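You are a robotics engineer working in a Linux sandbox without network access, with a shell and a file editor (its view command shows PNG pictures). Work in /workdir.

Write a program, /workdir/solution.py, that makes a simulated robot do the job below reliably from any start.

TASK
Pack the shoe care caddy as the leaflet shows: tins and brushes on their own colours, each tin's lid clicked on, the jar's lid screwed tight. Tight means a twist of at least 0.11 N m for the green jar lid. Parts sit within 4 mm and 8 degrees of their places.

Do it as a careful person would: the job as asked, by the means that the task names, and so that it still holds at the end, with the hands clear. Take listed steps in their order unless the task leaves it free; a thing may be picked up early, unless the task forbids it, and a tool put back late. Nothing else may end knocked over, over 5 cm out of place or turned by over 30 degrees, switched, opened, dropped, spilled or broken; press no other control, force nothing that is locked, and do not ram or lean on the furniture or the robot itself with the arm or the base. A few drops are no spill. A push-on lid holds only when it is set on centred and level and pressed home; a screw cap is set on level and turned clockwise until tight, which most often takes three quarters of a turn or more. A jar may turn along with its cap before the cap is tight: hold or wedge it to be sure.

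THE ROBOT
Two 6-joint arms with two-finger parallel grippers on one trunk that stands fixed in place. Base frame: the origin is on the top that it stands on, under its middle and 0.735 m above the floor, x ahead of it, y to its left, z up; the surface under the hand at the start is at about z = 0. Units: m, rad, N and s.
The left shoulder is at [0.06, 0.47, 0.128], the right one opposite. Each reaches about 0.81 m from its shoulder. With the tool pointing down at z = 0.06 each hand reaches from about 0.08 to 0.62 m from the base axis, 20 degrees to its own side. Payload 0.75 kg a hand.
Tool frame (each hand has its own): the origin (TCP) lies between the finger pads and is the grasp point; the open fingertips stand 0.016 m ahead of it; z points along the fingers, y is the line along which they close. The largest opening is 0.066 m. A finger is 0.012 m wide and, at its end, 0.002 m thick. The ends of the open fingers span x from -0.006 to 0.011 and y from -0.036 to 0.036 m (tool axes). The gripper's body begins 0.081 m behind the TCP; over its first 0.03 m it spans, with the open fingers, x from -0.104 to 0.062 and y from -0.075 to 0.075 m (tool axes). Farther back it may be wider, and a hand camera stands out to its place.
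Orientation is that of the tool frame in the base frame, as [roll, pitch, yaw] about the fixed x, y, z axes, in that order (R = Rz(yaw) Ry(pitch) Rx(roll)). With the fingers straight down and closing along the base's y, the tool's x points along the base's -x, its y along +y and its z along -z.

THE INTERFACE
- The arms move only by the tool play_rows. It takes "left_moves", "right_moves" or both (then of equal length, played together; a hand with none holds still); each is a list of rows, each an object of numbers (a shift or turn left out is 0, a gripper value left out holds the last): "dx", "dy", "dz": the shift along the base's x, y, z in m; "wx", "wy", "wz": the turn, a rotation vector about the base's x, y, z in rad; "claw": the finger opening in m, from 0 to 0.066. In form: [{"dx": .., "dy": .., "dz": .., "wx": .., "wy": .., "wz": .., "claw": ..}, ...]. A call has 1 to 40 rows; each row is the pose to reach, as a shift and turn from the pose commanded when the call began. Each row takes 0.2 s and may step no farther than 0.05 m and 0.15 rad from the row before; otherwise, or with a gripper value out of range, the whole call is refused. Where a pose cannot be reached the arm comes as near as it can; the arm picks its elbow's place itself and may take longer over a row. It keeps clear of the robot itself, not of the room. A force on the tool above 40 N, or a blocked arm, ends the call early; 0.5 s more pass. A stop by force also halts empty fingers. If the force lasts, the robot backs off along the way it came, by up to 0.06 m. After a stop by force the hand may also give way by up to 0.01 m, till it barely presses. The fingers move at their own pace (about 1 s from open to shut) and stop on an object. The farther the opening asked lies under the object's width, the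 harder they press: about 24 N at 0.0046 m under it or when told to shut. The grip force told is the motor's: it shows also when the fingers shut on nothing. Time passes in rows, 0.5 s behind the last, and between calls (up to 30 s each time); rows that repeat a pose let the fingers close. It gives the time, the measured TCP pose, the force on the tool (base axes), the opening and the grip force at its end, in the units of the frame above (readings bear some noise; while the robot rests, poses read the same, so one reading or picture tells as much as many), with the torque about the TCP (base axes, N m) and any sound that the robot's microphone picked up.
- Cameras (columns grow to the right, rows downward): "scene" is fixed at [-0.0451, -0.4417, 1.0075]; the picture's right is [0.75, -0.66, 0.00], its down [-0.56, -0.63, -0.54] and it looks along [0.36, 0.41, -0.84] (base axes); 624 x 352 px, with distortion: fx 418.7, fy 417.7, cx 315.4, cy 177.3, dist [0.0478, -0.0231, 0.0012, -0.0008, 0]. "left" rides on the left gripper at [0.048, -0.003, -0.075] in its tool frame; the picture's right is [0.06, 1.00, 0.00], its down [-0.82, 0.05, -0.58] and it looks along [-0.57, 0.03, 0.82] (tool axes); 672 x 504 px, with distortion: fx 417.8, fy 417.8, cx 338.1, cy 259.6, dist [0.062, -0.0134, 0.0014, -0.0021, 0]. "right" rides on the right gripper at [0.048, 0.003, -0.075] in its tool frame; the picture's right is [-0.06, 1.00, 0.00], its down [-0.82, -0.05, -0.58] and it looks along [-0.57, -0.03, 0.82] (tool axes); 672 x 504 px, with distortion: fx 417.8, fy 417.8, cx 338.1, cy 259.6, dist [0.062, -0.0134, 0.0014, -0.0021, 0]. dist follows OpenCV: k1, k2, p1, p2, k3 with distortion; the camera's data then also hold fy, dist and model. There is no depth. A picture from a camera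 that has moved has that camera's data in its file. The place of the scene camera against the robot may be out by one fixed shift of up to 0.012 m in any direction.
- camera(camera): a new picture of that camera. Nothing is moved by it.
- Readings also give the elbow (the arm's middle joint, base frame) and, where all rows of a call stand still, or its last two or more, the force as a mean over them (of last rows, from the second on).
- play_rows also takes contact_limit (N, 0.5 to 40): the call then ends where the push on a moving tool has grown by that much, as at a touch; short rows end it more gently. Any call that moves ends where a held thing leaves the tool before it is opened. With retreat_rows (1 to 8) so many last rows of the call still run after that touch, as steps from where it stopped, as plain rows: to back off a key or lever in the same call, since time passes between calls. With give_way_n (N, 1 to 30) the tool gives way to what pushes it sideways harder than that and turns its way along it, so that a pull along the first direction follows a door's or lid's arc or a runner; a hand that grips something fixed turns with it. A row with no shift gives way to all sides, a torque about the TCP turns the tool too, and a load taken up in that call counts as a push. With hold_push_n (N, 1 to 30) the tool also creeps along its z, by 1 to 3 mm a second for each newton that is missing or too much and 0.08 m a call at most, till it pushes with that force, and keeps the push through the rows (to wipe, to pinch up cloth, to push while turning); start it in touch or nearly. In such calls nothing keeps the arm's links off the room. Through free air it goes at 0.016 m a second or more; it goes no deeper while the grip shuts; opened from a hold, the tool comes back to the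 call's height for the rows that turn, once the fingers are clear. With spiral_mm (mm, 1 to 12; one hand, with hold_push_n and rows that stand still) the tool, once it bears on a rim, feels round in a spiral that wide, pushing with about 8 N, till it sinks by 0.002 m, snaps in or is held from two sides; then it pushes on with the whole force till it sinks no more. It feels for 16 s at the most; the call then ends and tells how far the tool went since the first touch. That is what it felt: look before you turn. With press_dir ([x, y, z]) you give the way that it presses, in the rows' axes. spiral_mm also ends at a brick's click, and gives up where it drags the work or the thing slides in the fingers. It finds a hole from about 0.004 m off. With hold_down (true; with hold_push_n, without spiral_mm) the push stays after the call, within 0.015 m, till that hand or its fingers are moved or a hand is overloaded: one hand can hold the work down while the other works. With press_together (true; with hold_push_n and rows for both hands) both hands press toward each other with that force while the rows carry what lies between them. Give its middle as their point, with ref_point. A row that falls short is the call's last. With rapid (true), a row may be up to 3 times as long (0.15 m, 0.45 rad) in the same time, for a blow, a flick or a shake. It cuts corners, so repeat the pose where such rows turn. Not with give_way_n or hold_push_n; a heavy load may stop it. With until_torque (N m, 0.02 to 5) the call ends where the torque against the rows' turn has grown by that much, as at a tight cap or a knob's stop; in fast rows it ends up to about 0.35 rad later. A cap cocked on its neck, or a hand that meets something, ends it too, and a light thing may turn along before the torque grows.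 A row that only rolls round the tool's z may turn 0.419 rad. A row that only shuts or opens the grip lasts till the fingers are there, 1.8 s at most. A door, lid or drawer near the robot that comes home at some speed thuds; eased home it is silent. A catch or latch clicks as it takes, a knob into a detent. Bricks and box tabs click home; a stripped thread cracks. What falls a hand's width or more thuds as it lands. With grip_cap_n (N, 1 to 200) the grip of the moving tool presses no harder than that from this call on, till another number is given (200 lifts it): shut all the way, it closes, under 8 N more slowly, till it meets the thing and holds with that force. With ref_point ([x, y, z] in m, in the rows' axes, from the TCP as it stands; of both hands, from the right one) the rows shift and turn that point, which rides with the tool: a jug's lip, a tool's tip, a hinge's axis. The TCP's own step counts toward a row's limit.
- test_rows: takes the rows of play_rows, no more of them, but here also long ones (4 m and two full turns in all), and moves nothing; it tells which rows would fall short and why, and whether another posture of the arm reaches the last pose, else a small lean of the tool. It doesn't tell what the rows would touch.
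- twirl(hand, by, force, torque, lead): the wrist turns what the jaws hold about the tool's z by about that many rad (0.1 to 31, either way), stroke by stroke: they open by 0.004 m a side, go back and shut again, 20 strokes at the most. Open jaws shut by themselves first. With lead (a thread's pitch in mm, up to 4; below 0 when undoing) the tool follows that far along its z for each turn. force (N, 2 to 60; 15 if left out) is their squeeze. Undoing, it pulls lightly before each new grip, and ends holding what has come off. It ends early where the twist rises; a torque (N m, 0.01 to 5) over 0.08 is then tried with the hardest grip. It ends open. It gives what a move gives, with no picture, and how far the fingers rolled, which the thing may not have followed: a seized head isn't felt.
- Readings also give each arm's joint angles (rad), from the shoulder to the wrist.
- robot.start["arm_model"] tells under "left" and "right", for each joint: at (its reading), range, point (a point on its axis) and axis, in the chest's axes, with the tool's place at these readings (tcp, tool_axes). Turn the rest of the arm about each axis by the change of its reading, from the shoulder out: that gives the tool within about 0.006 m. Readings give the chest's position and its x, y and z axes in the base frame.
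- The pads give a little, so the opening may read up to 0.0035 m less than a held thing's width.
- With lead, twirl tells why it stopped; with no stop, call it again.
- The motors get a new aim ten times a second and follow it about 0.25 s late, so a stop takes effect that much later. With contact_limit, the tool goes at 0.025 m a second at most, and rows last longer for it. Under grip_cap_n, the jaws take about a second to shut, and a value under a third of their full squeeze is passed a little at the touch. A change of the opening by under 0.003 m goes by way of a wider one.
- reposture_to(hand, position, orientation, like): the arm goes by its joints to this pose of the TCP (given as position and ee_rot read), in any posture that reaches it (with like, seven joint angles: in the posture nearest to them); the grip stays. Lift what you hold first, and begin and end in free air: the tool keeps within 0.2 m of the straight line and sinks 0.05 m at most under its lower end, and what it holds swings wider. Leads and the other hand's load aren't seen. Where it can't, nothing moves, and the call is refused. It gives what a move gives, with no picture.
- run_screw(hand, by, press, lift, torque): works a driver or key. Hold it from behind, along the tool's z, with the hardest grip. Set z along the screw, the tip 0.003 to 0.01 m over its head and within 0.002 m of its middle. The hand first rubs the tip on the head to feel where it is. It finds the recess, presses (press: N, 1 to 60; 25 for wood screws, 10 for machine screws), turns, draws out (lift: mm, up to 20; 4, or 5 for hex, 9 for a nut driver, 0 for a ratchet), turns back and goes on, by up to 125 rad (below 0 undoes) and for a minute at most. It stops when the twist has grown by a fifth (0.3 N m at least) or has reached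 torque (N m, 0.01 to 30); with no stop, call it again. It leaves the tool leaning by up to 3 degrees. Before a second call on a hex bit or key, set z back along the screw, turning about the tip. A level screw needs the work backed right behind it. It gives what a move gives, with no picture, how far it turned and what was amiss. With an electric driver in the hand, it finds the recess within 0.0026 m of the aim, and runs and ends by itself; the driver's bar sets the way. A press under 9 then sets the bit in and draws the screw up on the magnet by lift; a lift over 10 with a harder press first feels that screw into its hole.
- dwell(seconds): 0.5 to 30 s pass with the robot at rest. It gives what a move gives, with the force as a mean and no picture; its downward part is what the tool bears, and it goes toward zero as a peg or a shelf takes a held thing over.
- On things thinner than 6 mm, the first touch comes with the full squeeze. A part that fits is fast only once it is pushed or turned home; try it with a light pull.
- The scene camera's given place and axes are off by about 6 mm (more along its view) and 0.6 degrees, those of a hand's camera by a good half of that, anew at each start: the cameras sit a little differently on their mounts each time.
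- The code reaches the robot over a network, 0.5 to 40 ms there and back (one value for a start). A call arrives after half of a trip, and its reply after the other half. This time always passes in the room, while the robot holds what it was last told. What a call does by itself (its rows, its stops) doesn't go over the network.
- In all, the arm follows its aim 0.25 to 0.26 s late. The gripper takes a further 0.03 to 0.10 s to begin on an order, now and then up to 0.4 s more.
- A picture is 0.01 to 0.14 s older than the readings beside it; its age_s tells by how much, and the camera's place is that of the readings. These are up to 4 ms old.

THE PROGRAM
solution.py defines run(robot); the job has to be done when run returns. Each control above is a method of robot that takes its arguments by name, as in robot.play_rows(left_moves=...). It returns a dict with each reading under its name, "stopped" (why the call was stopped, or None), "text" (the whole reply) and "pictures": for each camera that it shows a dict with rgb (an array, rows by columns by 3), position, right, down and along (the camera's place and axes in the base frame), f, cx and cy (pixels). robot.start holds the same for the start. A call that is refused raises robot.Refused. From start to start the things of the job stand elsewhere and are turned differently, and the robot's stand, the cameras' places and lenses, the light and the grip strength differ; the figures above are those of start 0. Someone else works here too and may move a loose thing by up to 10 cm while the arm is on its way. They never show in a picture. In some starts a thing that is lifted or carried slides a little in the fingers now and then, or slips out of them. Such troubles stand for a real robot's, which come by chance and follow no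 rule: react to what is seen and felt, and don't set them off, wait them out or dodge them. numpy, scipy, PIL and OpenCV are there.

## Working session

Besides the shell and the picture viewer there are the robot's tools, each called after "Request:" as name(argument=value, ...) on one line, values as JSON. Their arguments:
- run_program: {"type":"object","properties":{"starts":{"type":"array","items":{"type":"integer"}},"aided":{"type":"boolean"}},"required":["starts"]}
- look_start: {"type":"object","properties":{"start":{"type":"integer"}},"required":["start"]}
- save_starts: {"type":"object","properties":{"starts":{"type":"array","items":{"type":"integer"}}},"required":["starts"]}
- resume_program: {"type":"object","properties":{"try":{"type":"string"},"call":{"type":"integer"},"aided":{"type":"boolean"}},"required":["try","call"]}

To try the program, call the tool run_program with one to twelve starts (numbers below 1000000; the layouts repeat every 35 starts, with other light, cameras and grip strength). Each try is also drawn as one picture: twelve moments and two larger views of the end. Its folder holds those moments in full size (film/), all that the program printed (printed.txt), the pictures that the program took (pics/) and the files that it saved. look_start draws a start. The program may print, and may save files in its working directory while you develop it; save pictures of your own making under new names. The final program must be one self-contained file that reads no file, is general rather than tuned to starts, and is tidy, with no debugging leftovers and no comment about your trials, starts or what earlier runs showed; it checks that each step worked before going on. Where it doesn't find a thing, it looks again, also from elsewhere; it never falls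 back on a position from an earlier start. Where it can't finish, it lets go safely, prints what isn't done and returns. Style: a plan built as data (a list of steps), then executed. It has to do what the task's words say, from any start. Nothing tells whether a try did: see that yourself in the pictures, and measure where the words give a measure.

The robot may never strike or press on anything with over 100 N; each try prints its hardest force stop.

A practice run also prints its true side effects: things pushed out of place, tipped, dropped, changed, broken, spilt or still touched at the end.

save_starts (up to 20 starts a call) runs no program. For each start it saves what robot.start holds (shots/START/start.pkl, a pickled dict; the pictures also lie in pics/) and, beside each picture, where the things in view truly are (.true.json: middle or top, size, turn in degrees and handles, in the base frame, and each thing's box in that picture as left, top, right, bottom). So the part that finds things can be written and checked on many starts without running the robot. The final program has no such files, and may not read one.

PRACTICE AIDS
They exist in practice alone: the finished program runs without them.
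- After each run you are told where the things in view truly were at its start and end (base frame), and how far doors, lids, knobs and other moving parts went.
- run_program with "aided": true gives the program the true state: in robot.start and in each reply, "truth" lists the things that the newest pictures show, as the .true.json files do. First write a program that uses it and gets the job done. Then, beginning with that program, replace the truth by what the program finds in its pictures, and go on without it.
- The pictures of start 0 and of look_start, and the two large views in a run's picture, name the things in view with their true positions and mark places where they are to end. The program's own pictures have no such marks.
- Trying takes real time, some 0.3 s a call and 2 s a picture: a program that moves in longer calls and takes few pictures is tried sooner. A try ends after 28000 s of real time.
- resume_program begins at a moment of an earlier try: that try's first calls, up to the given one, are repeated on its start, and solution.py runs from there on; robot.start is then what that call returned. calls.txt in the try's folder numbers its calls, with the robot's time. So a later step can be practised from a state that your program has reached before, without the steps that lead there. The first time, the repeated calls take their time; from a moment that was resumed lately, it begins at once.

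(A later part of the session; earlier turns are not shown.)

```bash
cd /workdir && cat src/h_pack.py src/i_job.py
```

```text
# ---------------------------------------------------------------- handling things

STANDOFF, LIFT, HOVER, ENTRY = 0.045, 0.045, 0.006, 0.005
TAKING, LEAVING = 0.008, 0.004
RELAY_COST = 0.9
THREAD = 4.5 * MM


def gape(width, room):
    """How far the fingers open round a width."""
    return np.minimum(width + 2 * room, WIDE)


def squared(kind, frame):
    """A round thing's pose, turned about its own axis till its y is level."""
    if kind.turns < ROUND or frame[2, 2] > 0.999:
        return frame
    return frame @ pose(axes=about(Z, np.arctan2(frame[2, 1], frame[2, 0])))


def misfit(thing, frame, goal):
    """The shift of a thing's foot and the turn that would bring it to its goal, or to the nearest twin of that."""
    twists = twist_between(frame, goal @ thing.kind.twins)
    twist = twists[size(twists[:, 3:]).argmin()]
    if thing.kind.turns == ROUND:
        twist[3:] -= (twist[3:] @ goal[:3, 2]) * goal[:3, 2]
    return twist


class Handler(Cell):
    """Plans how a thing gets to its place, takes it and sets it down."""

    def costs(self, arm, thing, frames, lift, grips, widths):
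        """What it costs to take or leave a thing at each pose by each grip, and the tool's best pose for that."""
        tools = frames[:, None, None] @ thing.kind.twins[:, None] @ grips
        lean = np.arccos(np.clip(-tools[..., 2, 2], -1, 1))
        cost = np.where((lean < 1.65) & (np.abs(tools[..., 2, 1]) < 0.45), lean ** 2, np.inf)
        for width in np.unique(widths):
            pick = np.isfinite(cost) & (widths == width)
            if not pick.any():
                continue
            q = arm.solve(np.stack([tools[pick], shifted(tools[pick], lift * Z), tools[pick] @ pose(-STANDOFF * Z)], 1))
            extra = np.where(np.ptp(q, axis=1).max(1) < 0.9, strain(arm, q).max(1), np.inf)
            able = np.isfinite(extra)
            if able.any():
                gaps = self.gaps(arm, q[able].reshape(-1, 6), hand_balls(width), thing, parked=True)
                gaps = gaps.reshape(able.sum(), 3, -1).min(1)
                extra[able] += np.where(gaps.min(1) > 0, 0.5 * (np.maximum(1 - gaps / 0.016, 0) ** 2).sum(1), np.inf)
            cost[pick] += extra
        return cost.min(1), np.take_along_axis(tools, cost.argmin(1)[:, None, :, None, None], 1)[:, 0]

    def spots(self, thing, near, count=9):
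        """Poses in which a thing may be put down for a while: on clear, level ground between the arms or near by."""
        shape, kind = thing.shape, thing.kind
        places = np.mgrid[-0.27:0.2:0.015, -0.48:0.48:0.02, 0:1].reshape(3, -1).T
        places[:, 2] = floor_at(places)
        bodies = self.furniture()[1:] + self.standing(thing)
        room = np.min([other.height(carry(inverse(frame), places + height * Z))
                       for other, frame in bodies if other is not CADDY for height in (0.005, 0.025)]
                      + [part.height(places * [1, 1, 0] + 0.028 * Z) for part in CADDY.solids[1:]], 0)
        brink = np.abs(np.maximum(MAT.corners.min(0) - places, places - MAT.corners.max(0))[:, :2].max(1))
        frames = []
        for rest in kind.rests[kind.rests[:, 2, 2] > -0.5][kind is HORN:]:
            body = (shape.corners - shape.middle) @ rest.T
            span, foot = (size(part[:, :2]).max() for part in (body, body[body[:, 2] < body[:, 2].min() + 3 * MM]))
            cost = np.where((room > span + 0.01) & (brink > foot + 0.006), -4 * np.minimum(room - span, 0.06), np.inf)
            cost += np.minimum(np.abs(places[:, 1]), 0.1 + size(places - near) / 2) + np.abs(places[:, 0] + 0.17) / 3
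            yaws = 1 if kind.turns == ROUND and rest[2, 2] > 0.5 else 12 // (kind.turns if rest[2, 2] > 0.5 else 1)
            axes = about(Z, np.arange(yaws) * 30 * DEG) @ rest
            for _ in range(count if yaws < 12 else count // 2):
                if np.isfinite(cost.min()):
                    place = places[cost.argmin()]
                    frames += list(pose(place - body[:, 2].min() * Z - axes @ shape.middle, axes))
                    cost[size(places - place) < 0.06] = np.inf
        return np.array(frames).reshape(-1, 4, 4)

    def first_leg(self, thing, aside=False):
        """The start of the cheapest way home, direct or with stops: arm, width, the tool's pose, and the stop if any."""
        kind = thing.kind

        def both(frames, lift, room=TAKING):
            parts = [self.costs(arm, thing, frames, lift, kind.grips, gape(kind.widths, room)) for arm in self.arms]
            return np.hstack([cost + kind.costs for cost, _ in parts]), np.hstack([tools for _, tools in parts])

        (take,), (tools,) = both(thing.frame[None], LIFT)
        (leave,), _ = both(thing.entry[None], thing.depth + 0.012, LEAVING)
        direct = leave + (np.inf if aside else 0)
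        total, stop = take + direct, [None] * len(take)
        spots = self.spots(thing, at(thing.frame)) if total.min() > RELAY_COST + 0.4 else []
        spots = spots[size(at(spots) - at(thing.frame)) > 0.1] if aside else spots
        if len(spots):
            stay = both(spots, LIFT)[0]
            onward = leave
            for _ in range(3):
                via = stay + (stay + onward).min(1, keepdims=True) + RELAY_COST
                onward = np.minimum(leave, via.min(0))
            onward = np.minimum(direct, via.min(0))
            total = take + onward
            stop = [None if direct[grip] <= onward[grip] else spots[via[:, grip].argmin()] for grip in range(len(take))]
        grip = total.argmin()
        if not np.isfinite(total[grip]):
            return None
        return self.arms[grip // len(kind.grips)], kind.widths[grip % len(kind.grips)], tools[grip], stop[grip], total[grip]

    def refit(self, arm, thing):
        """Looks at a standing thing from close by and corrects its pose; gives it up if it is not there."""
        view, others = self.look(arm, thing), self.screens(thing)
        doubt = spread([3 * MM, 3 * MM, 1.5 * MM], [0.04, 0.04, 0.06])
        seen = Sighting([view], thing.shape, thing.frame, doubt, others, (12, 8, 5, 3, 2))
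        if seen.share < 0.65:
            pivot = carry(thing.frame, thing.shape.middle[None])[0]
            frame = climb(lambda frames: colour_match(view, thing.shape, frames, 400)[0], thing.frame, 4 * doubt, pivot)[1]
            again = Sighting([view], thing.shape, frame, doubt, others, (12, 8, 5, 3, 2))
            seen = again if again.merit > seen.merit + 0.05 else seen
        flat = laid_flat(thing.kind, seen.frame)
        change = twist_between(seen.frame, flat)
        if size(change[:3]) < 4 * MM and size(change[3:]) < 0.08:
            level = Sighting([view], thing.shape, flat, LEVEL, others, (8, 5, 3, 2))
            seen = level if level.share > seen.share - 0.04 else seen
        note('refit', thing, view, seen, thing.frame)
        if seen.share < 0.35 or seen.odds < -0.5:
            thing.lose()
            raise Trouble(thing.name + ' is not where it was')
        thing.frame = seen.frame

    def refit_held(self, arm):
        """Looks at the held thing and corrects how it sits in the fingers; returns its pose."""
        thing = arm.held
        if not arm.gripping:
            raise Trouble(thing.name + ' is not in the fingers')
        view, tool = self.look(arm), arm.tool()
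        axes, pivot = np.kron(np.eye(2), axes_of(tool)), carry(tool, PAD[None])[0]
        doubt = axes @ spread([2 * MM, 0.5 * MM, 2 * MM], [0.02, 0.08, 0.02]) @ axes.T
        seen = Sighting([view], thing.shape, tool @ arm.grip, doubt, self.screens(), (16, 10, 7, 5, 3, 2), pivot)
        if seen.share < 0.6:
            wide = axes @ spread([6 * MM, 0.5 * MM, 6 * MM], [0.02, 0.25, 0.02]) @ axes.T
            frame = climb(lambda frames: colour_match(view, thing.shape, frames, 600)[0], tool @ arm.grip, wide, pivot)[1]
            again = Sighting([view], thing.shape, frame, doubt, self.screens(), (16, 10, 7, 5, 3, 2), pivot)
            seen = again if again.merit > seen.merit + 0.05 else seen
        note('held', thing, view, seen, tool @ arm.grip)
        arm.grip = inverse(tool) @ seen.frame
        return seen.frame

    def approach(self, arm, thing, tool, opening):
        """Brings the tool to a pose at a thing, as corrected by a last look; returns the corrected pose."""
        hold = inverse(thing.frame) @ tool
        self.park(self.other(arm))
        self.travel(arm, arm.solve(tool @ pose(-STANDOFF * Z)), opening)
        self.refit(arm, thing)
        change = misfit(thing, tool @ inverse(hold), thing.frame)
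        tool = nudge(tool @ inverse(hold), change) @ hold
        if size(change[:3]) > 0.012 or size(change[3:]) > 0.2:
            raise Trouble(thing.name + ' has shifted')
        self.glide(arm, tool @ pose(-0.016 * Z))
        landing = Landing(arm, -0.016 * tool[:3, 2])
        for _ in range(4):
            landing.go(tool)
            if size(at(tool) - at(arm.tool())) < 2 * MM:
                break
            landing.ended_at(arm.tool())
        note('at grip', twist_between(tool, arm.tool()) * 1e3)
        return tool

    def take(self, arm, thing, width, tool):
        hold = inverse(thing.frame) @ tool
        tool = self.approach(arm, thing, tool, gape(width, TAKING))
        arm.claw(0, grip_cap_n=200)
        slip = twist_between(tool, arm.tool())
        closing = tool[:3, 1]
        centred = nudge(tool, np.r_[(slip[:3] @ closing) * closing, slip[3:] - (slip[3:] @ closing) * closing])
        arm.held, arm.width, arm.grip = thing, width, inverse(arm.tool()) @ centred @ inverse(hold)
        thing.lose()
        note('closed', arm.opening * 1e3, width * 1e3, arm.reply[arm.side + '_grip_force'])
        if not arm.gripping:
            raise Trouble(thing.name + ' is not in the fingers')
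        self.glide(arm, shifted(arm.tool(), LIFT * Z))

    def lower(self, arm, landing, goal, height):
        """Brings the held thing down to this height over its goal; returns what is then seen to be amiss."""
        frame = arm.tool() @ arm.grip
        tool = nudge(frame, misfit(arm.held, frame, shifted(goal, height * Z))) @ inverse(arm.grip)
        landing.go(tool)
        miss = misfit(arm.held, self.refit_held(arm), goal)
        note('  lower', height * 1e3, 'miss', miss * 1e3, 'tool', twist_between(arm.tool(), tool)[:3] * 1e3)
        return miss, tool

    def set_down(self, arm, goal, depth):
        """Sets the held thing on its goal, which lies so deep under a rim."""
        thing = arm.held
        (cost,), (tools,) = self.costs(arm, thing, goal[None], depth + 0.012, inverse(arm.grip)[None],
                                       gape(np.array([arm.width]), LEAVING))
        if not np.isfinite(cost[0]):
            raise Trouble('the grip does not suit the place')
        self.travel(arm, arm.solve(shifted(tools[0], (depth + 0.025) * Z)))
        landing, miss, arm.sounds = Landing(arm, 0.016 * Z), np.ones(6), ''
        for _ in range(12):
            for _ in range(3):
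                if size(miss[:2]) < 2.5 * MM and size(miss[3:]) < 0.05:
                    break
                miss, tool = self.lower(arm, landing, goal, depth + HOVER)
                landing.ended_at(arm.tool())
            miss, tool = self.lower(arm, landing, goal, max(depth - ENTRY, -1.5 * MM))
            landing.ended_at(shifted(arm.tool(), (tool[2, 3] - arm.tool()[2, 3]) * Z))
            if 'snap' in arm.sounds:
                return
            if -miss[2] < depth - 1.5 * MM or not depth:
                for _ in range(2):
                    if -miss[2] > 1.2 * MM:
                        self.glide(arm, shifted(arm.tool(), (miss[2] - 2 * MM) * Z), 3 * MM, touching=True)
                        miss = misfit(thing, self.refit_held(arm), goal)
                        note('  down', miss * 1e3)
                if -miss[2] < max(3 * MM, depth - 0.012) or 'snap' in arm.sounds:
                    return
        raise Trouble(thing.name + ' does not go in')

    def let_go(self, arm):
        thing = arm.held
        thing.frame, arm.held = arm.tool() @ arm.grip, None
        arm.claw(gape(arm.width, LEAVING))
        self.withdraw(arm, thing)

    def withdraw(self, arm, thing):
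        self.glide(arm, arm.tool() @ pose(-STANDOFF * Z))
        self.refit(arm, thing)

    def at_home(self, thing):
        miss = misfit(thing, thing.frame, thing.home)
        sunk = THREAD if thing.kind is JAR_LID else 0
        return size(miss[:2]) < 4 * MM and -3.5 * MM < miss[2] < 3.5 * MM + sunk and size(miss[3:]) < 6 * DEG
# ---------------------------------------------------------------- the job

POKE = pose(np.array([2.8, 0, 28.7]) * MM, tool_axes())
TIGHT = 0.11
WRIST_FRICTION = 0.05
ATTEMPTS = 5
REVIEW = [(0, -60, 0.27, 25, 30), (30, -60, 0.27, 80, 35)]


class Packer(Handler):
    """The steps of the job."""

    def named(self, name):
        return next(thing for thing in self.things if thing.name == name)

    def find(self, thing):
        self.locate([thing])
        if thing.frame is None:
            raise Trouble(thing.name + ' is not to be found')
        thing.frame = squared(thing.kind, thing.frame)

    def move(self, thing, leg):
        arm, width, tool, stop, cost = leg
        note('LEG', thing.name, arm.side, cost, 'from', at(thing.frame) * 1e3, 'z', tool[:3, 2] * 100, 'to', 'home' if stop is None else at(stop) * 1e3)
        self.take(arm, thing, width, tool)
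        self.set_down(arm, *((thing.entry, thing.depth) if stop is None else (stop, 0)))
        thing.fast = 'snap' in arm.sounds
        self.let_go(arm)

    def set_aside(self, thing):
        leg = self.first_leg(thing, aside=True)
        if leg is None:
            raise Trouble(thing.name + ' cannot be set aside')
        self.move(thing, leg)

    def make_room(self, thing):
        """Sets aside the nearest thing that bars the way to this one."""
        others = [other for other in self.things[1:] if other is not thing and other.frame is not None and not other.fast]
        for other in sorted(others, key=lambda other: size(at(other.frame) - at(thing.frame)) + 0.1 * other.packed)[:5]:
            frame, other.frame = other.frame, None
            freed = self.first_leg(thing) is not None
            other.frame = frame
            if freed and self.first_leg(other, aside=True) is not None:
                return self.set_aside(other)
        raise Trouble(thing.name + ' is out of reach')

    def stranded(self, order):
        """The things that could no longer be taken when their turn comes, with those before them in place."""
        frames, found = [thing.frame for thing in order], []
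        for thing in order:
            if thing.frame is not None and not thing.packed and self.first_leg(thing) is None:
                found.append(thing)
            thing.frame = thing.home
        for thing, frame in zip(order, frames):
            thing.frame = frame
        return [thing for thing in found if self.first_leg(thing, aside=True) is not None]

    def place(self, thing):
        """Gets a thing to its place, by as many legs as it takes."""
        for _ in range(5):
            self.find(thing)
            thing.packed = self.at_home(thing)
            if thing.packed:
                return
            leg = self.first_leg(thing)
            if leg is None:
                self.make_room(thing)
            else:
                self.move(thing, leg)
        raise Trouble(thing.name + ' does not stay in its place')

    def reach(self, lid, grip, opening, wound=False):
        """Brings the arm that suits it best to a pose at a lid, if asked with the wrist wound back."""
        options = [self.costs(arm, lid, lid.frame[None], 0.02, grip[None], np.array([opening])) for arm in self.arms]
        arm, (cost, tools) = min(zip(self.arms, options), key=lambda option: option[1][0].min())
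        if not np.isfinite(cost).all():
            raise Trouble(lid.name + ' is out of reach')
        tool = tools[0, 0]
        if wound:
            tool = tool @ pose(axes=about(Z, arm.limits[5, 0] + 0.3 - arm.solve(tool)[5]))
        self.approach(arm, lid, tool, opening)
        return arm

    def click(self, lid):
        """Presses a lid home with the shut fingertips."""
        arm = self.reach(lid, POKE, 0.0)
        arm.sounds = ''
        for force in (8, 14, 20):
            if 'snap' not in arm.sounds:
                arm.press(force)
                note('press', force, arm.sounds)
        lid.fast = 'snap' in arm.sounds
        self.withdraw(arm, lid)
        lid.packed = self.at_home(lid)
        if not (lid.fast and lid.packed):
            raise Trouble(lid.name + ' has not clicked on')

    def screw(self, lid):
        """Turns a lid clockwise, stroke by stroke, until it is down on the jar and takes the torque."""
        grip, opening = lid.kind.grips[lid.kind.grips[:, 2, 2].argmin()], gape(lid.kind.widths[0], LEAVING)
        for _ in range(4):
            lid.frame = pose(at(lid.frame))
            arm = self.reach(lid, grip, opening, wound=True)
            arm.claw(0, grip_cap_n=12)
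            torque = arm.twist(0.6 * MM, 0.16)
            note('twisted', arm.reply['stopped'], arm.q[5], '%.3f' % torque, arm.opening * 1e3, at(arm.tool()) * 1e3)
            arm.claw(opening, grip_cap_n=200)
            lid.frame = shifted(lid.frame, -min(2 * MM, lid.frame[2, 3] - lid.home[2, 3] + THREAD) * Z)
            self.withdraw(arm, lid)
            lid.packed = self.at_home(lid)
            if not lid.packed:
                break
            lid.fast = torque > TIGHT + WRIST_FRICTION and lid.home[2, 3] - lid.frame[2, 3] > THREAD - 2 * MM
            if lid.fast:
                return
        raise Trouble(lid.name + ' is not tight')

    def recover(self):
        """Frees the hands after a mishap: puts down what is held, else opens and backs off."""
        for arm in self.arms:
            thing = arm.held
            if thing is not None and arm.gripping:
                self.glide(arm, shifted(arm.tool(), (thing.depth + 0.015) * Z))
                self.refit_held(arm)
                spots = self.spots(thing, at(arm.tool()))
                cost = self.costs(arm, thing, spots, LIFT, inverse(arm.grip)[None], gape(np.array([arm.width]), LEAVING))[0]
                self.set_down(arm, spots[cost.argmin()], 0)
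                self.let_go(arm)
            elif thing is not None:
                arm.held, thing.last_seen = None, at(arm.tool())
                arm.claw(gape(max(arm.width, arm.opening), LEAVING))
            if self.gaps(arm, arm.q, hand_balls(arm.opening)).min() < 0.012:
                self.glide(arm, arm.tool() @ pose(-0.03 * Z))

    def review(self):
        """Looks over the caddy; what is not seen in its place is no longer counted as packed."""
        views = self.tour(REVIEW)
        covered = [thing.under for thing in self.things if thing.packed]
        for thing in self.things:
            near = facing(views, thing.shape, thing.frame) if thing.packed and thing not in covered else []
            if near:
                seen = Sighting(near, thing.shape, thing.frame, spread(2 * MM, 0.04), self.screens(thing))
                note('review', thing, near[0], seen, thing.frame)
                thing.frame = seen.frame
                if seen.share < 0.3 or not self.at_home(thing):
                    thing.lose()

    def done(self, action, name):
        thing = self.named(name)
        return thing.packed and (action == 'place' or thing.fast)

    def ready(self, action, name):
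        thing = self.named(name)
        return thing.packed if action != 'place' else thing.under is None or thing.under.packed

    def attempt(self, action, *arguments):
        """Does something; if that goes wrong, frees the hands again. Returns whether it worked."""
        try:
            action(*arguments)
            return True
        except Trouble as trouble:
            note('TROUBLE', trouble)
        for _ in range(4):
            try:
                self.recover()
                return False
            except Trouble as trouble:
                note('RECOVER FAILED', trouble)
        raise Trouble('a hand cannot be freed')

    def execute(self, plan):
        order = [self.named(name) for action, name in plan if action == 'place']
        self.attempt(self.locate, self.things, self.survey())
        note('found')
        for thing in self.stranded(order):
            self.attempt(self.set_aside, thing)
        failures, reviewed = dict.fromkeys(plan, 0), False
        while True:
            steps = [step for step in plan if not self.done(*step) and self.ready(*step) and failures[step] < ATTEMPTS]
            if steps:
                action, name = steps[0]
                note('STEP', action, name)
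                failures[action, name] += 0.5 if self.attempt(getattr(self, action), self.named(name)) else 1
                reviewed = False
            elif reviewed:
                break
            else:
                reviewed = True
                self.attempt(self.review)


# The leaflet's steps, in its order.
PLAN = [('place', 'first dauber'), ('place', 'second dauber'), ('place', 'horn'),
        ('place', 'eraser'), ('place', 'stick'),
        ('place', 'black brush'), ('place', 'beige brush'),
        ('place', 'red tin'), ('place', 'blue tin'), ('place', 'yellow tin'),
        ('place', 'red lid'), ('click', 'red lid'),
        ('place', 'blue lid'), ('click', 'blue lid'),
        ('place', 'yellow lid'), ('click', 'yellow lid'),
        ('place', 'jar'), ('place', 'jar lid'), ('screw', 'jar lid')]


def run(robot):
    packer = Packer(robot)
    note('packer', packer)
    try:
        packer.execute(PLAN)
    except Trouble as trouble:
        print('Stopped:', trouble)
    for arm in packer.arms:
        try:
            packer.park(arm)
        except Trouble as trouble:
            print('The', arm.side, 'arm is not parked:', trouble)
    for step in PLAN:
        if not packer.done(*step):
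            print('Not done:', *step)
```

```bash
cd /workdir && cat dev0.py nt.sh vm.py par.sh; cat tn.py t_horn.py
```

```text
# ---- dev only
import sys,pickle,time,traceback; sys.path.insert(0,'/workdir')
np.set_printoptions(linewidth=200,suppress=True,precision=1)
LOG=open('notes.txt','w',buffering=1); DEV={'n':0,'calls':0,'t':0,'truth':{}}
def say(*a): print('%4d %5.0f'%(DEV['calls'],DEV['t']),*[('%.2f'%x if isinstance(x,(float,np.floating)) else x) for x in a],file=LOG)
TN={'first dauber':'dauber brush','second dauber':'dauber brush','horn':'pocket horn','eraser':'suede eraser','stick':'proofing stick','black brush':'black travel brush','beige brush':'beige travel brush','jar':'shoe cream jar','jar lid':'green jar lid','block':'drying block'}
for c in('red','blue','yellow'): TN[c+' tin']=c+' wax tin'; TN[c+' lid']=c+' wax lid'
def offset():
    L,R=DEV['cell'].arms; off=(L.shoulder-L.model.base+R.shoulder-R.model.base)/2
    return np.array([min((.358,.308),key=lambda x:abs(x-off[0])),min((.042,-.008),key=lambda x:abs(x-off[1])),0])
def vs_truth(thing,frame):
    mid=carry(frame,thing.shape.middle[None])[0]; c=[t for t in DEV.get('last_truth') or [] if t['name']==TN[thing.name]]
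    if not c: return ''
    t=min(c,key=lambda t:size(np.array(t['centre'])-offset()-mid))
    return 'err %s tilt %.0f/%d'%((mid-np.array(t['centre'])+offset())*1e3,np.arccos(frame[2,2].clip(-1,1))/DEG,t['tilt'])
def note(tag,*a):
    if a and isinstance(a[0],Thing) and len(a)==4:
        thing,view,seen,before=a; DEV['n']+=1; im=view.rgb[...,::-1].copy()
        oth=DEV['cell'].screens(thing)
        for u in view.contour(thing.shape,seen.frame,oth)[1]: cv2.circle(im,tuple(np.rint(u*8).astype(int).tolist()),6,(0,255,0),-1,cv2.LINE_AA,3)
        for u in view.contour(CADDY,np.eye(4),[(thing.shape,seen.frame)]+oth[2:])[1]: cv2.circle(im,tuple(np.rint(u*8).astype(int).tolist()),6,(255,255,0),-1,cv2.LINE_AA,3)
        cv2.imwrite('p%03d.jpg'%DEV['n'],im[::-1,::-1])
        pickle.dump(dict(png=cv2.imencode('.jpg',view.rgb,[1,97,cv2.IMWRITE_JPEG_SAMPLING_FACTOR,cv2.IMWRITE_JPEG_SAMPLING_FACTOR_444])[1].tobytes(),n=DEV['n'],tag=tag,name=thing.name,eye=view.eye,focus=view.focus,centre=view.centre,free=np.packbits(view.free),frame=seen.frame,before=before,tool=view.arm.tool(),gain=view.arm.gain,opening=view.arm.opening,cad=view.share,truth=DEV.get('last_truth'),off=offset(),others=[(t.name,t.frame) for t in DEV['cell'].things if t.frame is not None and t is not thing]),open('views.pkl','ab'))
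        say('   ',tag,'p%d'%DEV['n'],thing.name,'cad',view.share,'sh',seen.share,'od',seen.odds,'move',twist_between(before,seen.frame)*1e3,vs_truth(thing,seen.frame))
    elif tag=='packer': DEV['cell']=a[0]
    elif tag=='found':
        say('found; cpu',time.process_time())
        for t in DEV['cell'].things: say('  ',t.name,None if t.frame is None else at(t.frame)*1e3,'' if t.frame is None else vs_truth(t,t.frame))
    else: say(tag,*a)
class Watched:
    def __init__(s,robot): s.r=robot; s.start=robot.start; s.Refused=robot.Refused; s.log=open('log.pkl','ab')
    def __getattr__(s,name):
        def call(**kw):
            r=getattr(s.r,name)(**kw); DEV['calls']+=1; DEV['t']=r.get('t',DEV['t'])
            if r.get('truth') is not None and r.get('pictures'): DEV['last_truth']=r['truth']
            pickle.dump((name,kw,{k:v for k,v in r.items() if k not in('pictures','truth')}),s.log)
            if r.get('stopped'): say('  STOPPED',r['stopped'][:110])
            if r.get('heard'): say('  SOUND',r['heard'])
            return r
        return call
_run=run
def run(robot):
    try: _run(Watched(robot))
    except Exception: say(traceback.format_exc()); raise
    finally: say('END cpu',time.process_time())
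#!/bin/bash
# nt.sh run:start 'from regex' nlines
d=runs/${1%%:*}_start${1##*:}/notes.txt
grep -m1 -A${3:-20} -- "$2" $d | cut -c1-${4:-170} | sed 's/  */ /g'
from vw import *
o=dict(a.split('=') for a in sys.argv[1:] if '=' in a); by={t.name:t for t in parts_list()}; ims=[];lab=[]; run=o.get('run','019'); cache={}
for a in sys.argv[1:]:
    if '=' in a: continue
    s,ns=a.split(':'); D=cache.setdefault(s,views(run+':'+s))
    for n in map(int,ns.split(',')):
        d=D[n]; ims.append(zoom(mk(d),by[d['name']].shape,d['frame'],int(o.get('out',400)),int(o.get('draw',1)),margin=int(o.get('margin',14)))); lab.append('%s:%d'%(s,n))
sheet(ims,'v/a.png',int(o.get('cols',4)),labels=lab)
#!/bin/bash
export OMP_NUM_THREADS=1 OPENBLAS_NUM_THREADS=1
python3 $1 0 1 2 3 5 6 > /tmp/a.txt 2>&1 & python3 $1 8 9 12 21 27 29 >/tmp/b.txt 2>&1; wait; cat /tmp/a.txt /tmp/b.txt
from vw import *
def tune(make,x0,sig,groups,reaches=(10,7,5,4,3,3,2,2),posesig=spread(.003,.05),verbose=True):
    """make(x)->Shape; groups: list of [views, frame, others]; optimises shape dims and poses on signed distances"""
    x=np.array(x0,float); sig=np.broadcast_to(sig,x.shape); frames=[g[1] for g in groups]; tot=[np.zeros(6) for g in groups]; n=len(x)
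    for reach in reaches:
        S=make(x); Ss=[make(x+.2*np.eye(n)[i]*sig[i]) for i in range(n)]; N=n+6*len(groups); A=[];b=[];W=[]
        for gi,(vs,_,oth) in enumerate(groups):
            F=frames[gi]; piv=carry(F,S.middle[None])[0]
            for V in vs:
                pts,px,nr,ln=V.contour(S,F,oth)
                if len(pts)<5: continue
                g=V.nearest_edges(px,nr,reach); J=np.zeros((len(pts),N)); sl=V.slopes(pts,nr,piv); J[:,n+6*gi:n+6*gi+6]=sl
                for i,S2 in enumerate(Ss):
                    p2,px2,nr2,_=V.contour(S2,F,oth); j=(cdist(pts,p2)+.003*(1-np.abs(nr@nr2.T))).argmin(1)
                    d=((px2[j]-px)*nr2[j]).sum(1)*np.sign((nr2[j]*nr).sum(1)); ok=(size(p2[j]-pts)<.003)&(np.abs((nr2[j]*nr).sum(1))>.97); J[:,i]=np.where(ok,d,0)/(.2*sig[i])
                f=np.isfinite(g); A.append(J[f]); b.append(g[f]); W.append(np.minimum(ln[f]/8,1))
        A=np.vstack(A); b=np.concatenate(b); W=np.concatenate(W); P=np.zeros((N,N)); P[:n,:n]=np.diag(sig**-2.)
        for gi in range(len(groups)): P[n+6*gi:n+6*gi+6,n+6*gi:n+6*gi+6]=np.linalg.inv(groups[gi][3] if len(groups[gi])>3 else posesig if np.ndim(posesig)==2 else posesig[gi])
        t=np.r_[x-x0,np.concatenate(tot)]; st=np.zeros(N)
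        for sc in reach*np.array([.6,.3,.2]):
            w=W/(sc**2+(b-A@st)**2); H=A.T@(A*w[:,None])/3+P; st=np.linalg.solve(H,A.T@(w*b)/3-P@t)
        x=x+st[:n]
        for gi in range(len(groups)): s6=st[n+6*gi:n+6*gi+6]; frames[gi]=turned(frames[gi],s6,carry(frames[gi],S.middle[None])[0]); tot[gi]=tot[gi]+s6
    if verbose: print('x',x.round(2).tolist(),'\nsd',np.sqrt(np.diag(np.linalg.inv(H))[:n]).round(2).tolist(),'rms',np.median(np.abs(b-A@st)).round(2))
    return x,frames
from tn import *
D=views('012:3'); vs=[mk(D[n]) for n in range(1,7)]
def sec(z,h,k,t,b): # thin axis y; edges curl to +y
    u=np.linspace(-1,1,7); return np.vstack([np.c_[u*h,b+k*(u*h)**2-t/2*np.sqrt(1-.8*u*u),np.full(7,z)],[[-h,b+k*h*h+t*.25,z],[h,b+k*h*h+t*.25,z]]])
def make(x):
    h0,z1,h1,z2,h2,z3,h3,z4,h4,z5,h5,h6,k,t,c=x; k=k/100; b=lambda z:c*(z/120)**2
    return Shape(Part('orange',sec(0,h0,k,t,0),sec(z1+8,h1,k,t,b(z1+8))),Part('orange',sec(z1,h1-.3,k,t-.6,b(z1)),*(sec(z,h,k,t,b(z)) for z,h in((z2,h2),(z3,h3),(z4,h4),(z5,h5),(120,h6)))))
x0=[11.5,45,11.7,72,18,90,19,108,14.5,117,7.5,4,1.5,2.5,0]
F=pose((.094,-.3405,.012),about(Y,-2*DEG)@about(Z,np.pi/2))
x,(F,)=tune(make,x0,[1,8,1,6,2,6,2,5,2,2,2,2,.7,1,3],[[vs,F,[(BLOCK.shape,pose((.0942,-.285,.008)))]]],(14,10,7,5,4,3,3,2,2,2),spread([.002,.002,.001],[.03,.03,.05]))
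print(at(F)*1e3,F[:3,:3]*100); S=make(x)
sheet([zoom(V,S,F,400,True,[(BLOCK.shape,pose((.0942,-.285,.008)))]) for V in vs],'v/a.png',3,labels=list('123456'))
```

View /workdir/v/lay.png

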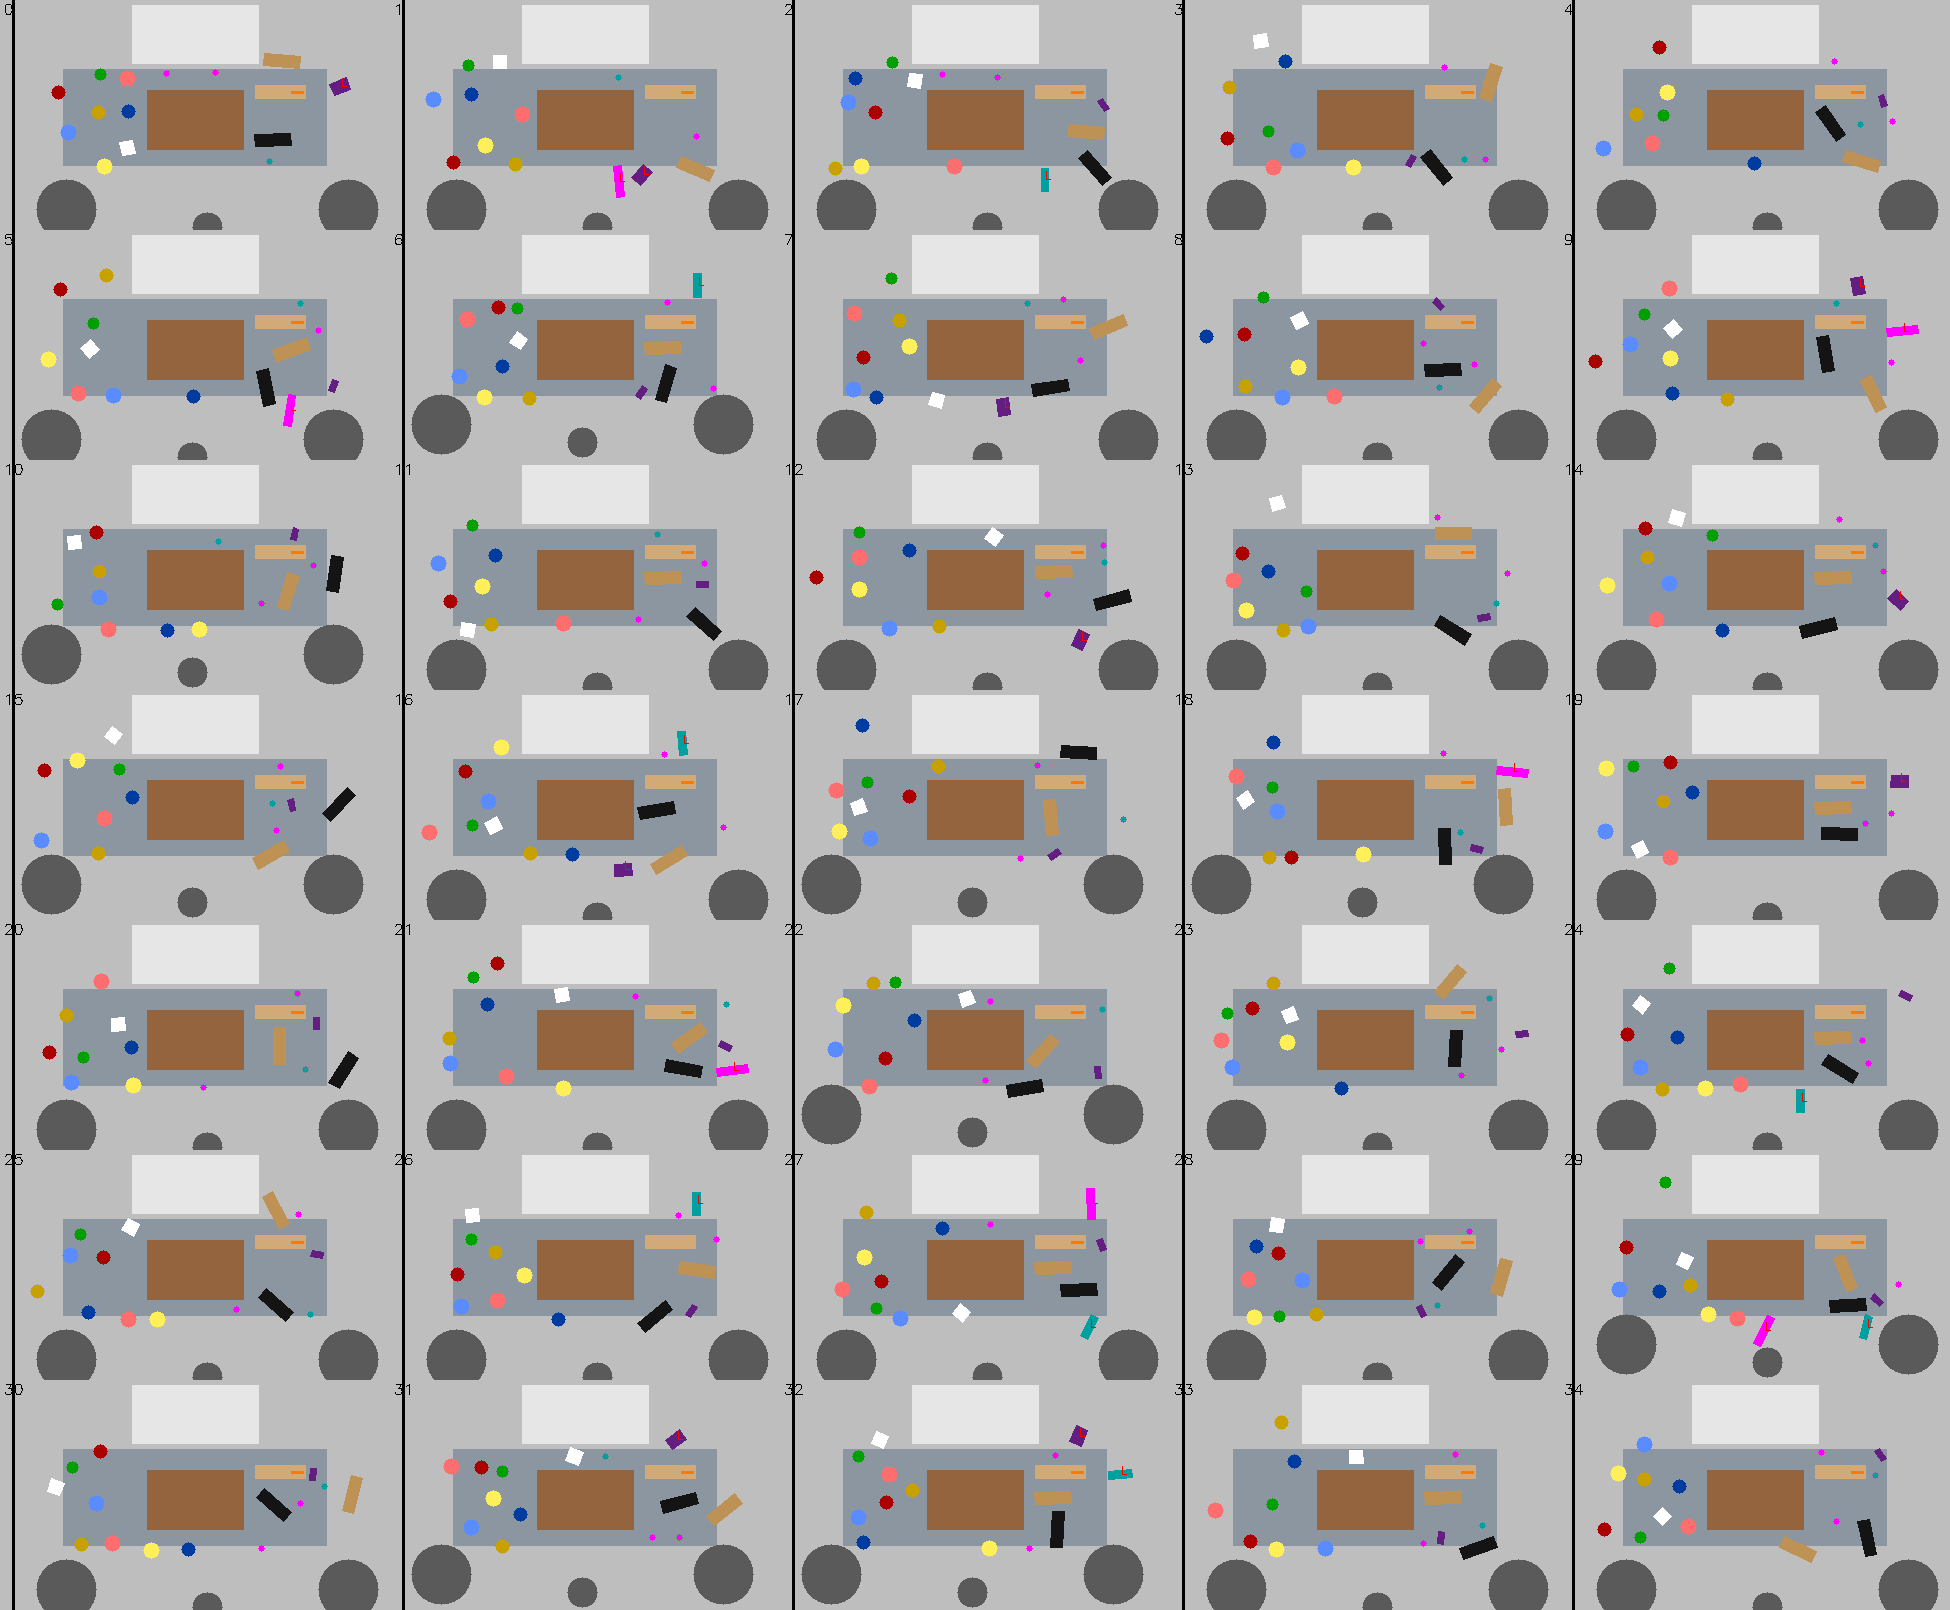

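```bash
cd /workdir && mkdir -p bak/c6a && cp -r src dev0.py bak/c6a/ && cat vw.py && ls runs | tail -30 && ls runs/019_start36 | head -20 && for s in 36 37 40 42 46 47 51 54 59 62; do echo "== $s"; grep -E "STEP|TROUBLE|RECOVER|END" runs/019_start$s/notes.txt | sed 's/  */ /g' | awk '{$2="";print}' | cut -c1-50 | tr '\n' '|' | cut -c1-1300; echo; done
```

```text
from lib import *
import pickle,sys,glob
from tools import sheet
np.set_printoptions(linewidth=200,suppress=True,precision=1)
def loadall(p):
    f=open(p,'rb'); out=[]
    while True:
        try: out.append(pickle.load(f))
        except (EOFError,pickle.UnpicklingError): return out
def views(key):
    return {d['n']:d for d in loadall('/workdir/runs/%s_start%s/views.pkl'%tuple(key.split(':')))}
def mk(d,colours=False):
    V=View.__new__(View); V.rgb=cv2.imdecode(np.frombuffer(d['png'],np.uint8),1); V.size=np.array(V.rgb.shape[1::-1]); V.focus,V.centre,V.eye=d['focus'],d['centre'],d['eye']
    V.free=np.unpackbits(d['free'])[:V.size.prod()].reshape(V.rgb.shape[:2]).astype(bool); V.d=d
    if colours:
        V.read_colours(d['gain'])
        for S in (TABLE,WALLS,LEAFLET,CADDY): V.expect(S,np.eye(4))
    return V
def zoom(V,shape,frame,out=420,draw=True,others=(),margin=14):
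    px=V.project(carry(frame,shape.corners))[0]; lo,hi=px.min(0).clip(0,V.size),px.max(0).clip(0,V.size); c=(lo+hi)/2; k=out/((hi-lo).max()+2*margin)
    M=np.array([[-k,0,out/2+k*c[0]],[0,-k,out/2+k*c[1]]]); im=cv2.warpAffine(np.ascontiguousarray(V.rgb[...,::-1]),M,(out,out),flags=cv2.INTER_CUBIC)
    im=(255*(im/255.)**.75).astype(np.uint8)
    if draw:
        for u in V.contour(shape,frame,others)[1]: cv2.circle(im,tuple(np.rint((M@np.r_[u,1])*8).astype(int).tolist()),8,(0,255,0),-1,cv2.LINE_AA,3)
    return im
if __name__=='__main__':
    D=views(sys.argv[1]); o=dict(a.split('=') for a in sys.argv[2:] if '=' in a); ns=[int(a) for a in sys.argv[2:] if '=' not in a]; by={t.name:t for t in parts_list()}
    sheet([zoom(mk(D[n]),by[D[n]['name']].shape,D[n]['frame'],int(o.get('out',420)),int(o.get('draw',1))) for n in ns],'v/a.png',int(o.get('cols',4)),labels=ns)
011_start21
011_start27
011_start29
011_start3
011_start5
011_start6
011_start8
011_start9
012_start3
012_start8
013_start31
013_start8
014_start8
015_start8
016_start0
016_start2
016_start5
016_start8
017_start2
018_start2
019_start36
019_start37
019_start40
019_start42
019_start46
019_start47
019_start51
019_start54
019_start59
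019_start62
calls.txt
film
film.png
log.pkl
notes.txt
p001.jpg
p002.jpg
p003.jpg
p004.jpg
p005.jpg
p006.jpg
p007.jpg
p008.jpg
p009.jpg
p010.jpg
p011.jpg
p012.jpg
p013.jpg
p014.jpg
p015.jpg
== 36
52  STEP place first dauber|90  STEP place second dauber|125  STEP place horn|156  TROUBLE out of reach|158  RECOVER FAILED the grip does not suit the pla|158  RECOVER FAILED out of reach|158  RECOVER FAILED out of reach|158  RECOVER FAILED out of reach|160  END cpu 31.66|

== 37
52  STEP place first dauber|70  STEP place second dauber|70  TROUBLE no clear way|70  STEP place second dauber|70  TROUBLE no clear way|70  STEP place second dauber|70  TROUBLE no clear way|70  STEP place second dauber|70  TROUBLE no clear way|70  STEP place second dauber|70  TROUBLE no clear way|70  STEP place horn|70  TROUBLE no clear way|70  STEP place horn|70  TROUBLE no clear way|70  STEP place horn|70  TROUBLE no clear way|70  STEP place horn|70  TROUBLE no clear way|70  STEP place horn|70  TROUBLE no clear way|70  STEP place eraser|70  TROUBLE no clear way|70  STEP place eraser|70  TROUBLE no clear way|70  STEP place eraser|70  TROUBLE no clear way|70  STEP place eraser|70  TROUBLE no clear way|70  STEP place eraser|70  TROUBLE no clear way|70  STEP place stick|70  TROUBLE no clear way|70  STEP place stick|70  TROUBLE no clear way|70  STEP place stick|70  TROUBLE no clear way|70  STEP place stick|70  TROUBLE no clear way|70  STEP place stick|70  TROUBLE no clear way|70  STEP place black brush|70  TROUBLE no clear way|70  STEP place black brush|70  TROUBLE no clear way|70  STEP place black brush|70  TROUBLE no clear way|70  STEP place black brush|70  TROUBLE no clear way|70  STEP place black brush|70  TROUBLE no clear way|70  STEP place beige brush|70  TROUBLE no clear way|

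== 40
52  STEP place first dauber|90  STEP place second dauber|114  STEP place horn|123  TROUBLE the grip does not suit the place|125  RECOVER FAILED the grip does not suit the pla|127  RECOVER FAILED the grip does not suit the pla|129  RECOVER FAILED the grip does not suit the pla|131  RECOVER FAILED the grip does not suit the pla|132  END cpu 32.46|

== 42
150  STEP place first dauber|189  STEP place second dauber|224  STEP place horn|262  TROUBLE horn is not where it was|262  STEP place horn|268  TROUBLE horn is out of reach|268  STEP place horn|268  TROUBLE horn is out of reach|268  STEP place horn|268  TROUBLE horn is out of reach|268  STEP place horn|268  TROUBLE horn is out of reach|268  STEP place eraser|309  STEP place stick|327  STEP place black brush|400  TROUBLE black brush does not go in|412  STEP place black brush|412  TROUBLE no clear way|412  STEP place black brush|412  TROUBLE no clear way|412  STEP place black brush|412  TROUBLE no clear way|412  STEP place black brush|412  TROUBLE no clear way|412  STEP place beige brush|412  TROUBLE no clear way|412  STEP place beige brush|412  TROUBLE no clear way|412  STEP place beige brush|412  TROUBLE no clear way|412  STEP place beige brush|412  TROUBLE no clear way|412  STEP place beige brush|412  TROUBLE no clear way|412  STEP place red tin|412  TROUBLE no clear way|412  STEP place red tin|412  TROUBLE no clear way|412  STEP place red tin|412  TROUBLE no clear way|412  STEP place red tin|412  TROUBLE no clear way|412  STEP place red tin|412  TROUBLE no clear way|412  STEP place blue tin|412  TROUBLE no clear way|412  STEP place blue tin|412  TROUBLE no clear way|412  STEP p

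== 46
52  STEP place first dauber|85  STEP place second dauber|120  STEP place horn|160  TROUBLE horn is not where it was|160  STEP place horn|166  TROUBLE horn is out of reach|166  STEP place horn|166  TROUBLE horn is out of reach|166  STEP place horn|166  TROUBLE horn is out of reach|166  STEP place horn|166  TROUBLE horn is out of reach|166  STEP place eraser|186  STEP place stick|210  STEP place black brush|210  TROUBLE black brush is out of reach|210  STEP place black brush|210  TROUBLE black brush is out of reach|210  STEP place black brush|210  TROUBLE black brush is out of reach|210  STEP place black brush|210  TROUBLE black brush is out of reach|210  STEP place black brush|210  TROUBLE black brush is out of reach|210  STEP place beige brush|227  STEP place red tin|255  STEP place blue tin|288  STEP place yellow tin|307  STEP place red lid|324  STEP click red lid|335  TROUBLE red lid has not clicked on|335  STEP click red lid|344  TROUBLE red lid has not clicked on|344  STEP click red lid|354  TROUBLE red lid has not clicked on|354  STEP click red lid|363  TROUBLE red lid has not clicked on|363  STEP click red lid|373  TROUBLE red lid has not clicked on|373  STEP place blue lid|387  STEP click blue lid|394  STEP place yellow lid|410  STEP place jar|435  STEP place jar lid|453  

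== 47
57  STEP place first dauber|90  STEP place second dauber|128  STEP place horn|138  TROUBLE out of reach|140  RECOVER FAILED the grip does not suit the pla|142  RECOVER FAILED the grip does not suit the pla|142  RECOVER FAILED out of reach|142  RECOVER FAILED out of reach|143  END cpu 33.51|

== 51
52  STEP place first dauber|87  STEP place second dauber|126  STEP place horn|137  TROUBLE out of reach|139  RECOVER FAILED the grip does not suit the pla|141  RECOVER FAILED the grip does not suit the pla|141  RECOVER FAILED out of reach|141  RECOVER FAILED out of reach|143  END cpu 31.34|

== 54
52  STEP place first dauber|94  STEP place second dauber|134  STEP place horn|146  TROUBLE out of reach|146  RECOVER FAILED out of reach|146  RECOVER FAILED out of reach|146  RECOVER FAILED out of reach|146  RECOVER FAILED out of reach|147  END cpu 29.01|

== 59
52  STEP place first dauber|90  STEP place second dauber|136  STEP place horn|139  TROUBLE horn has shifted|139  STEP place horn|162  TROUBLE horn is not where it was|162  STEP place horn|201  STEP place eraser|223  STEP place stick|240  STEP place black brush|324  TROUBLE stopped in row 11 (left hand): the he|325  STEP place second dauber|343  STEP place black brush|448  TROUBLE black brush is not to be found|448  STEP place black brush|554  TROUBLE black brush is not to be found|554  STEP place black brush|660  TROUBLE black brush is not to be found|660  STEP place black brush|766  TROUBLE black brush is not to be found|766  STEP place beige brush|790  STEP place red tin|808  STEP place blue tin|826  STEP place yellow tin|834  TROUBLE yellow tin is not in the fingers|835  STEP place yellow tin|861  STEP place red lid|875  STEP click red lid|883  STEP place blue lid|900  STEP click blue lid|907  STEP place yellow lid|922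  STEP click yellow lid|931  STEP place jar|956  STEP place jar lid|975  STEP screw jar lid|1024  TROUBLE jar lid is not tight|1024  STEP screw jar lid|1060  TROUBLE jar lid is not tight|1060  STEP screw jar lid|1096  TROUBLE jar lid is not tight|1096  STEP screw jar lid|1132  TROUBLE jar lid is not tight|1132  STEP screw jar lid|1169  TROUBLE jar lid is not tigh

== 62
52  STEP place first dauber|72  STEP place second dauber|132  STEP place horn|142  TROUBLE out of reach|144  RECOVER FAILED the grip does not suit the pla|146  RECOVER FAILED the grip does not suit the pla|146  RECOVER FAILED out of reach|146  RECOVER FAILED out of reach|148  END cpu 38.45|
```

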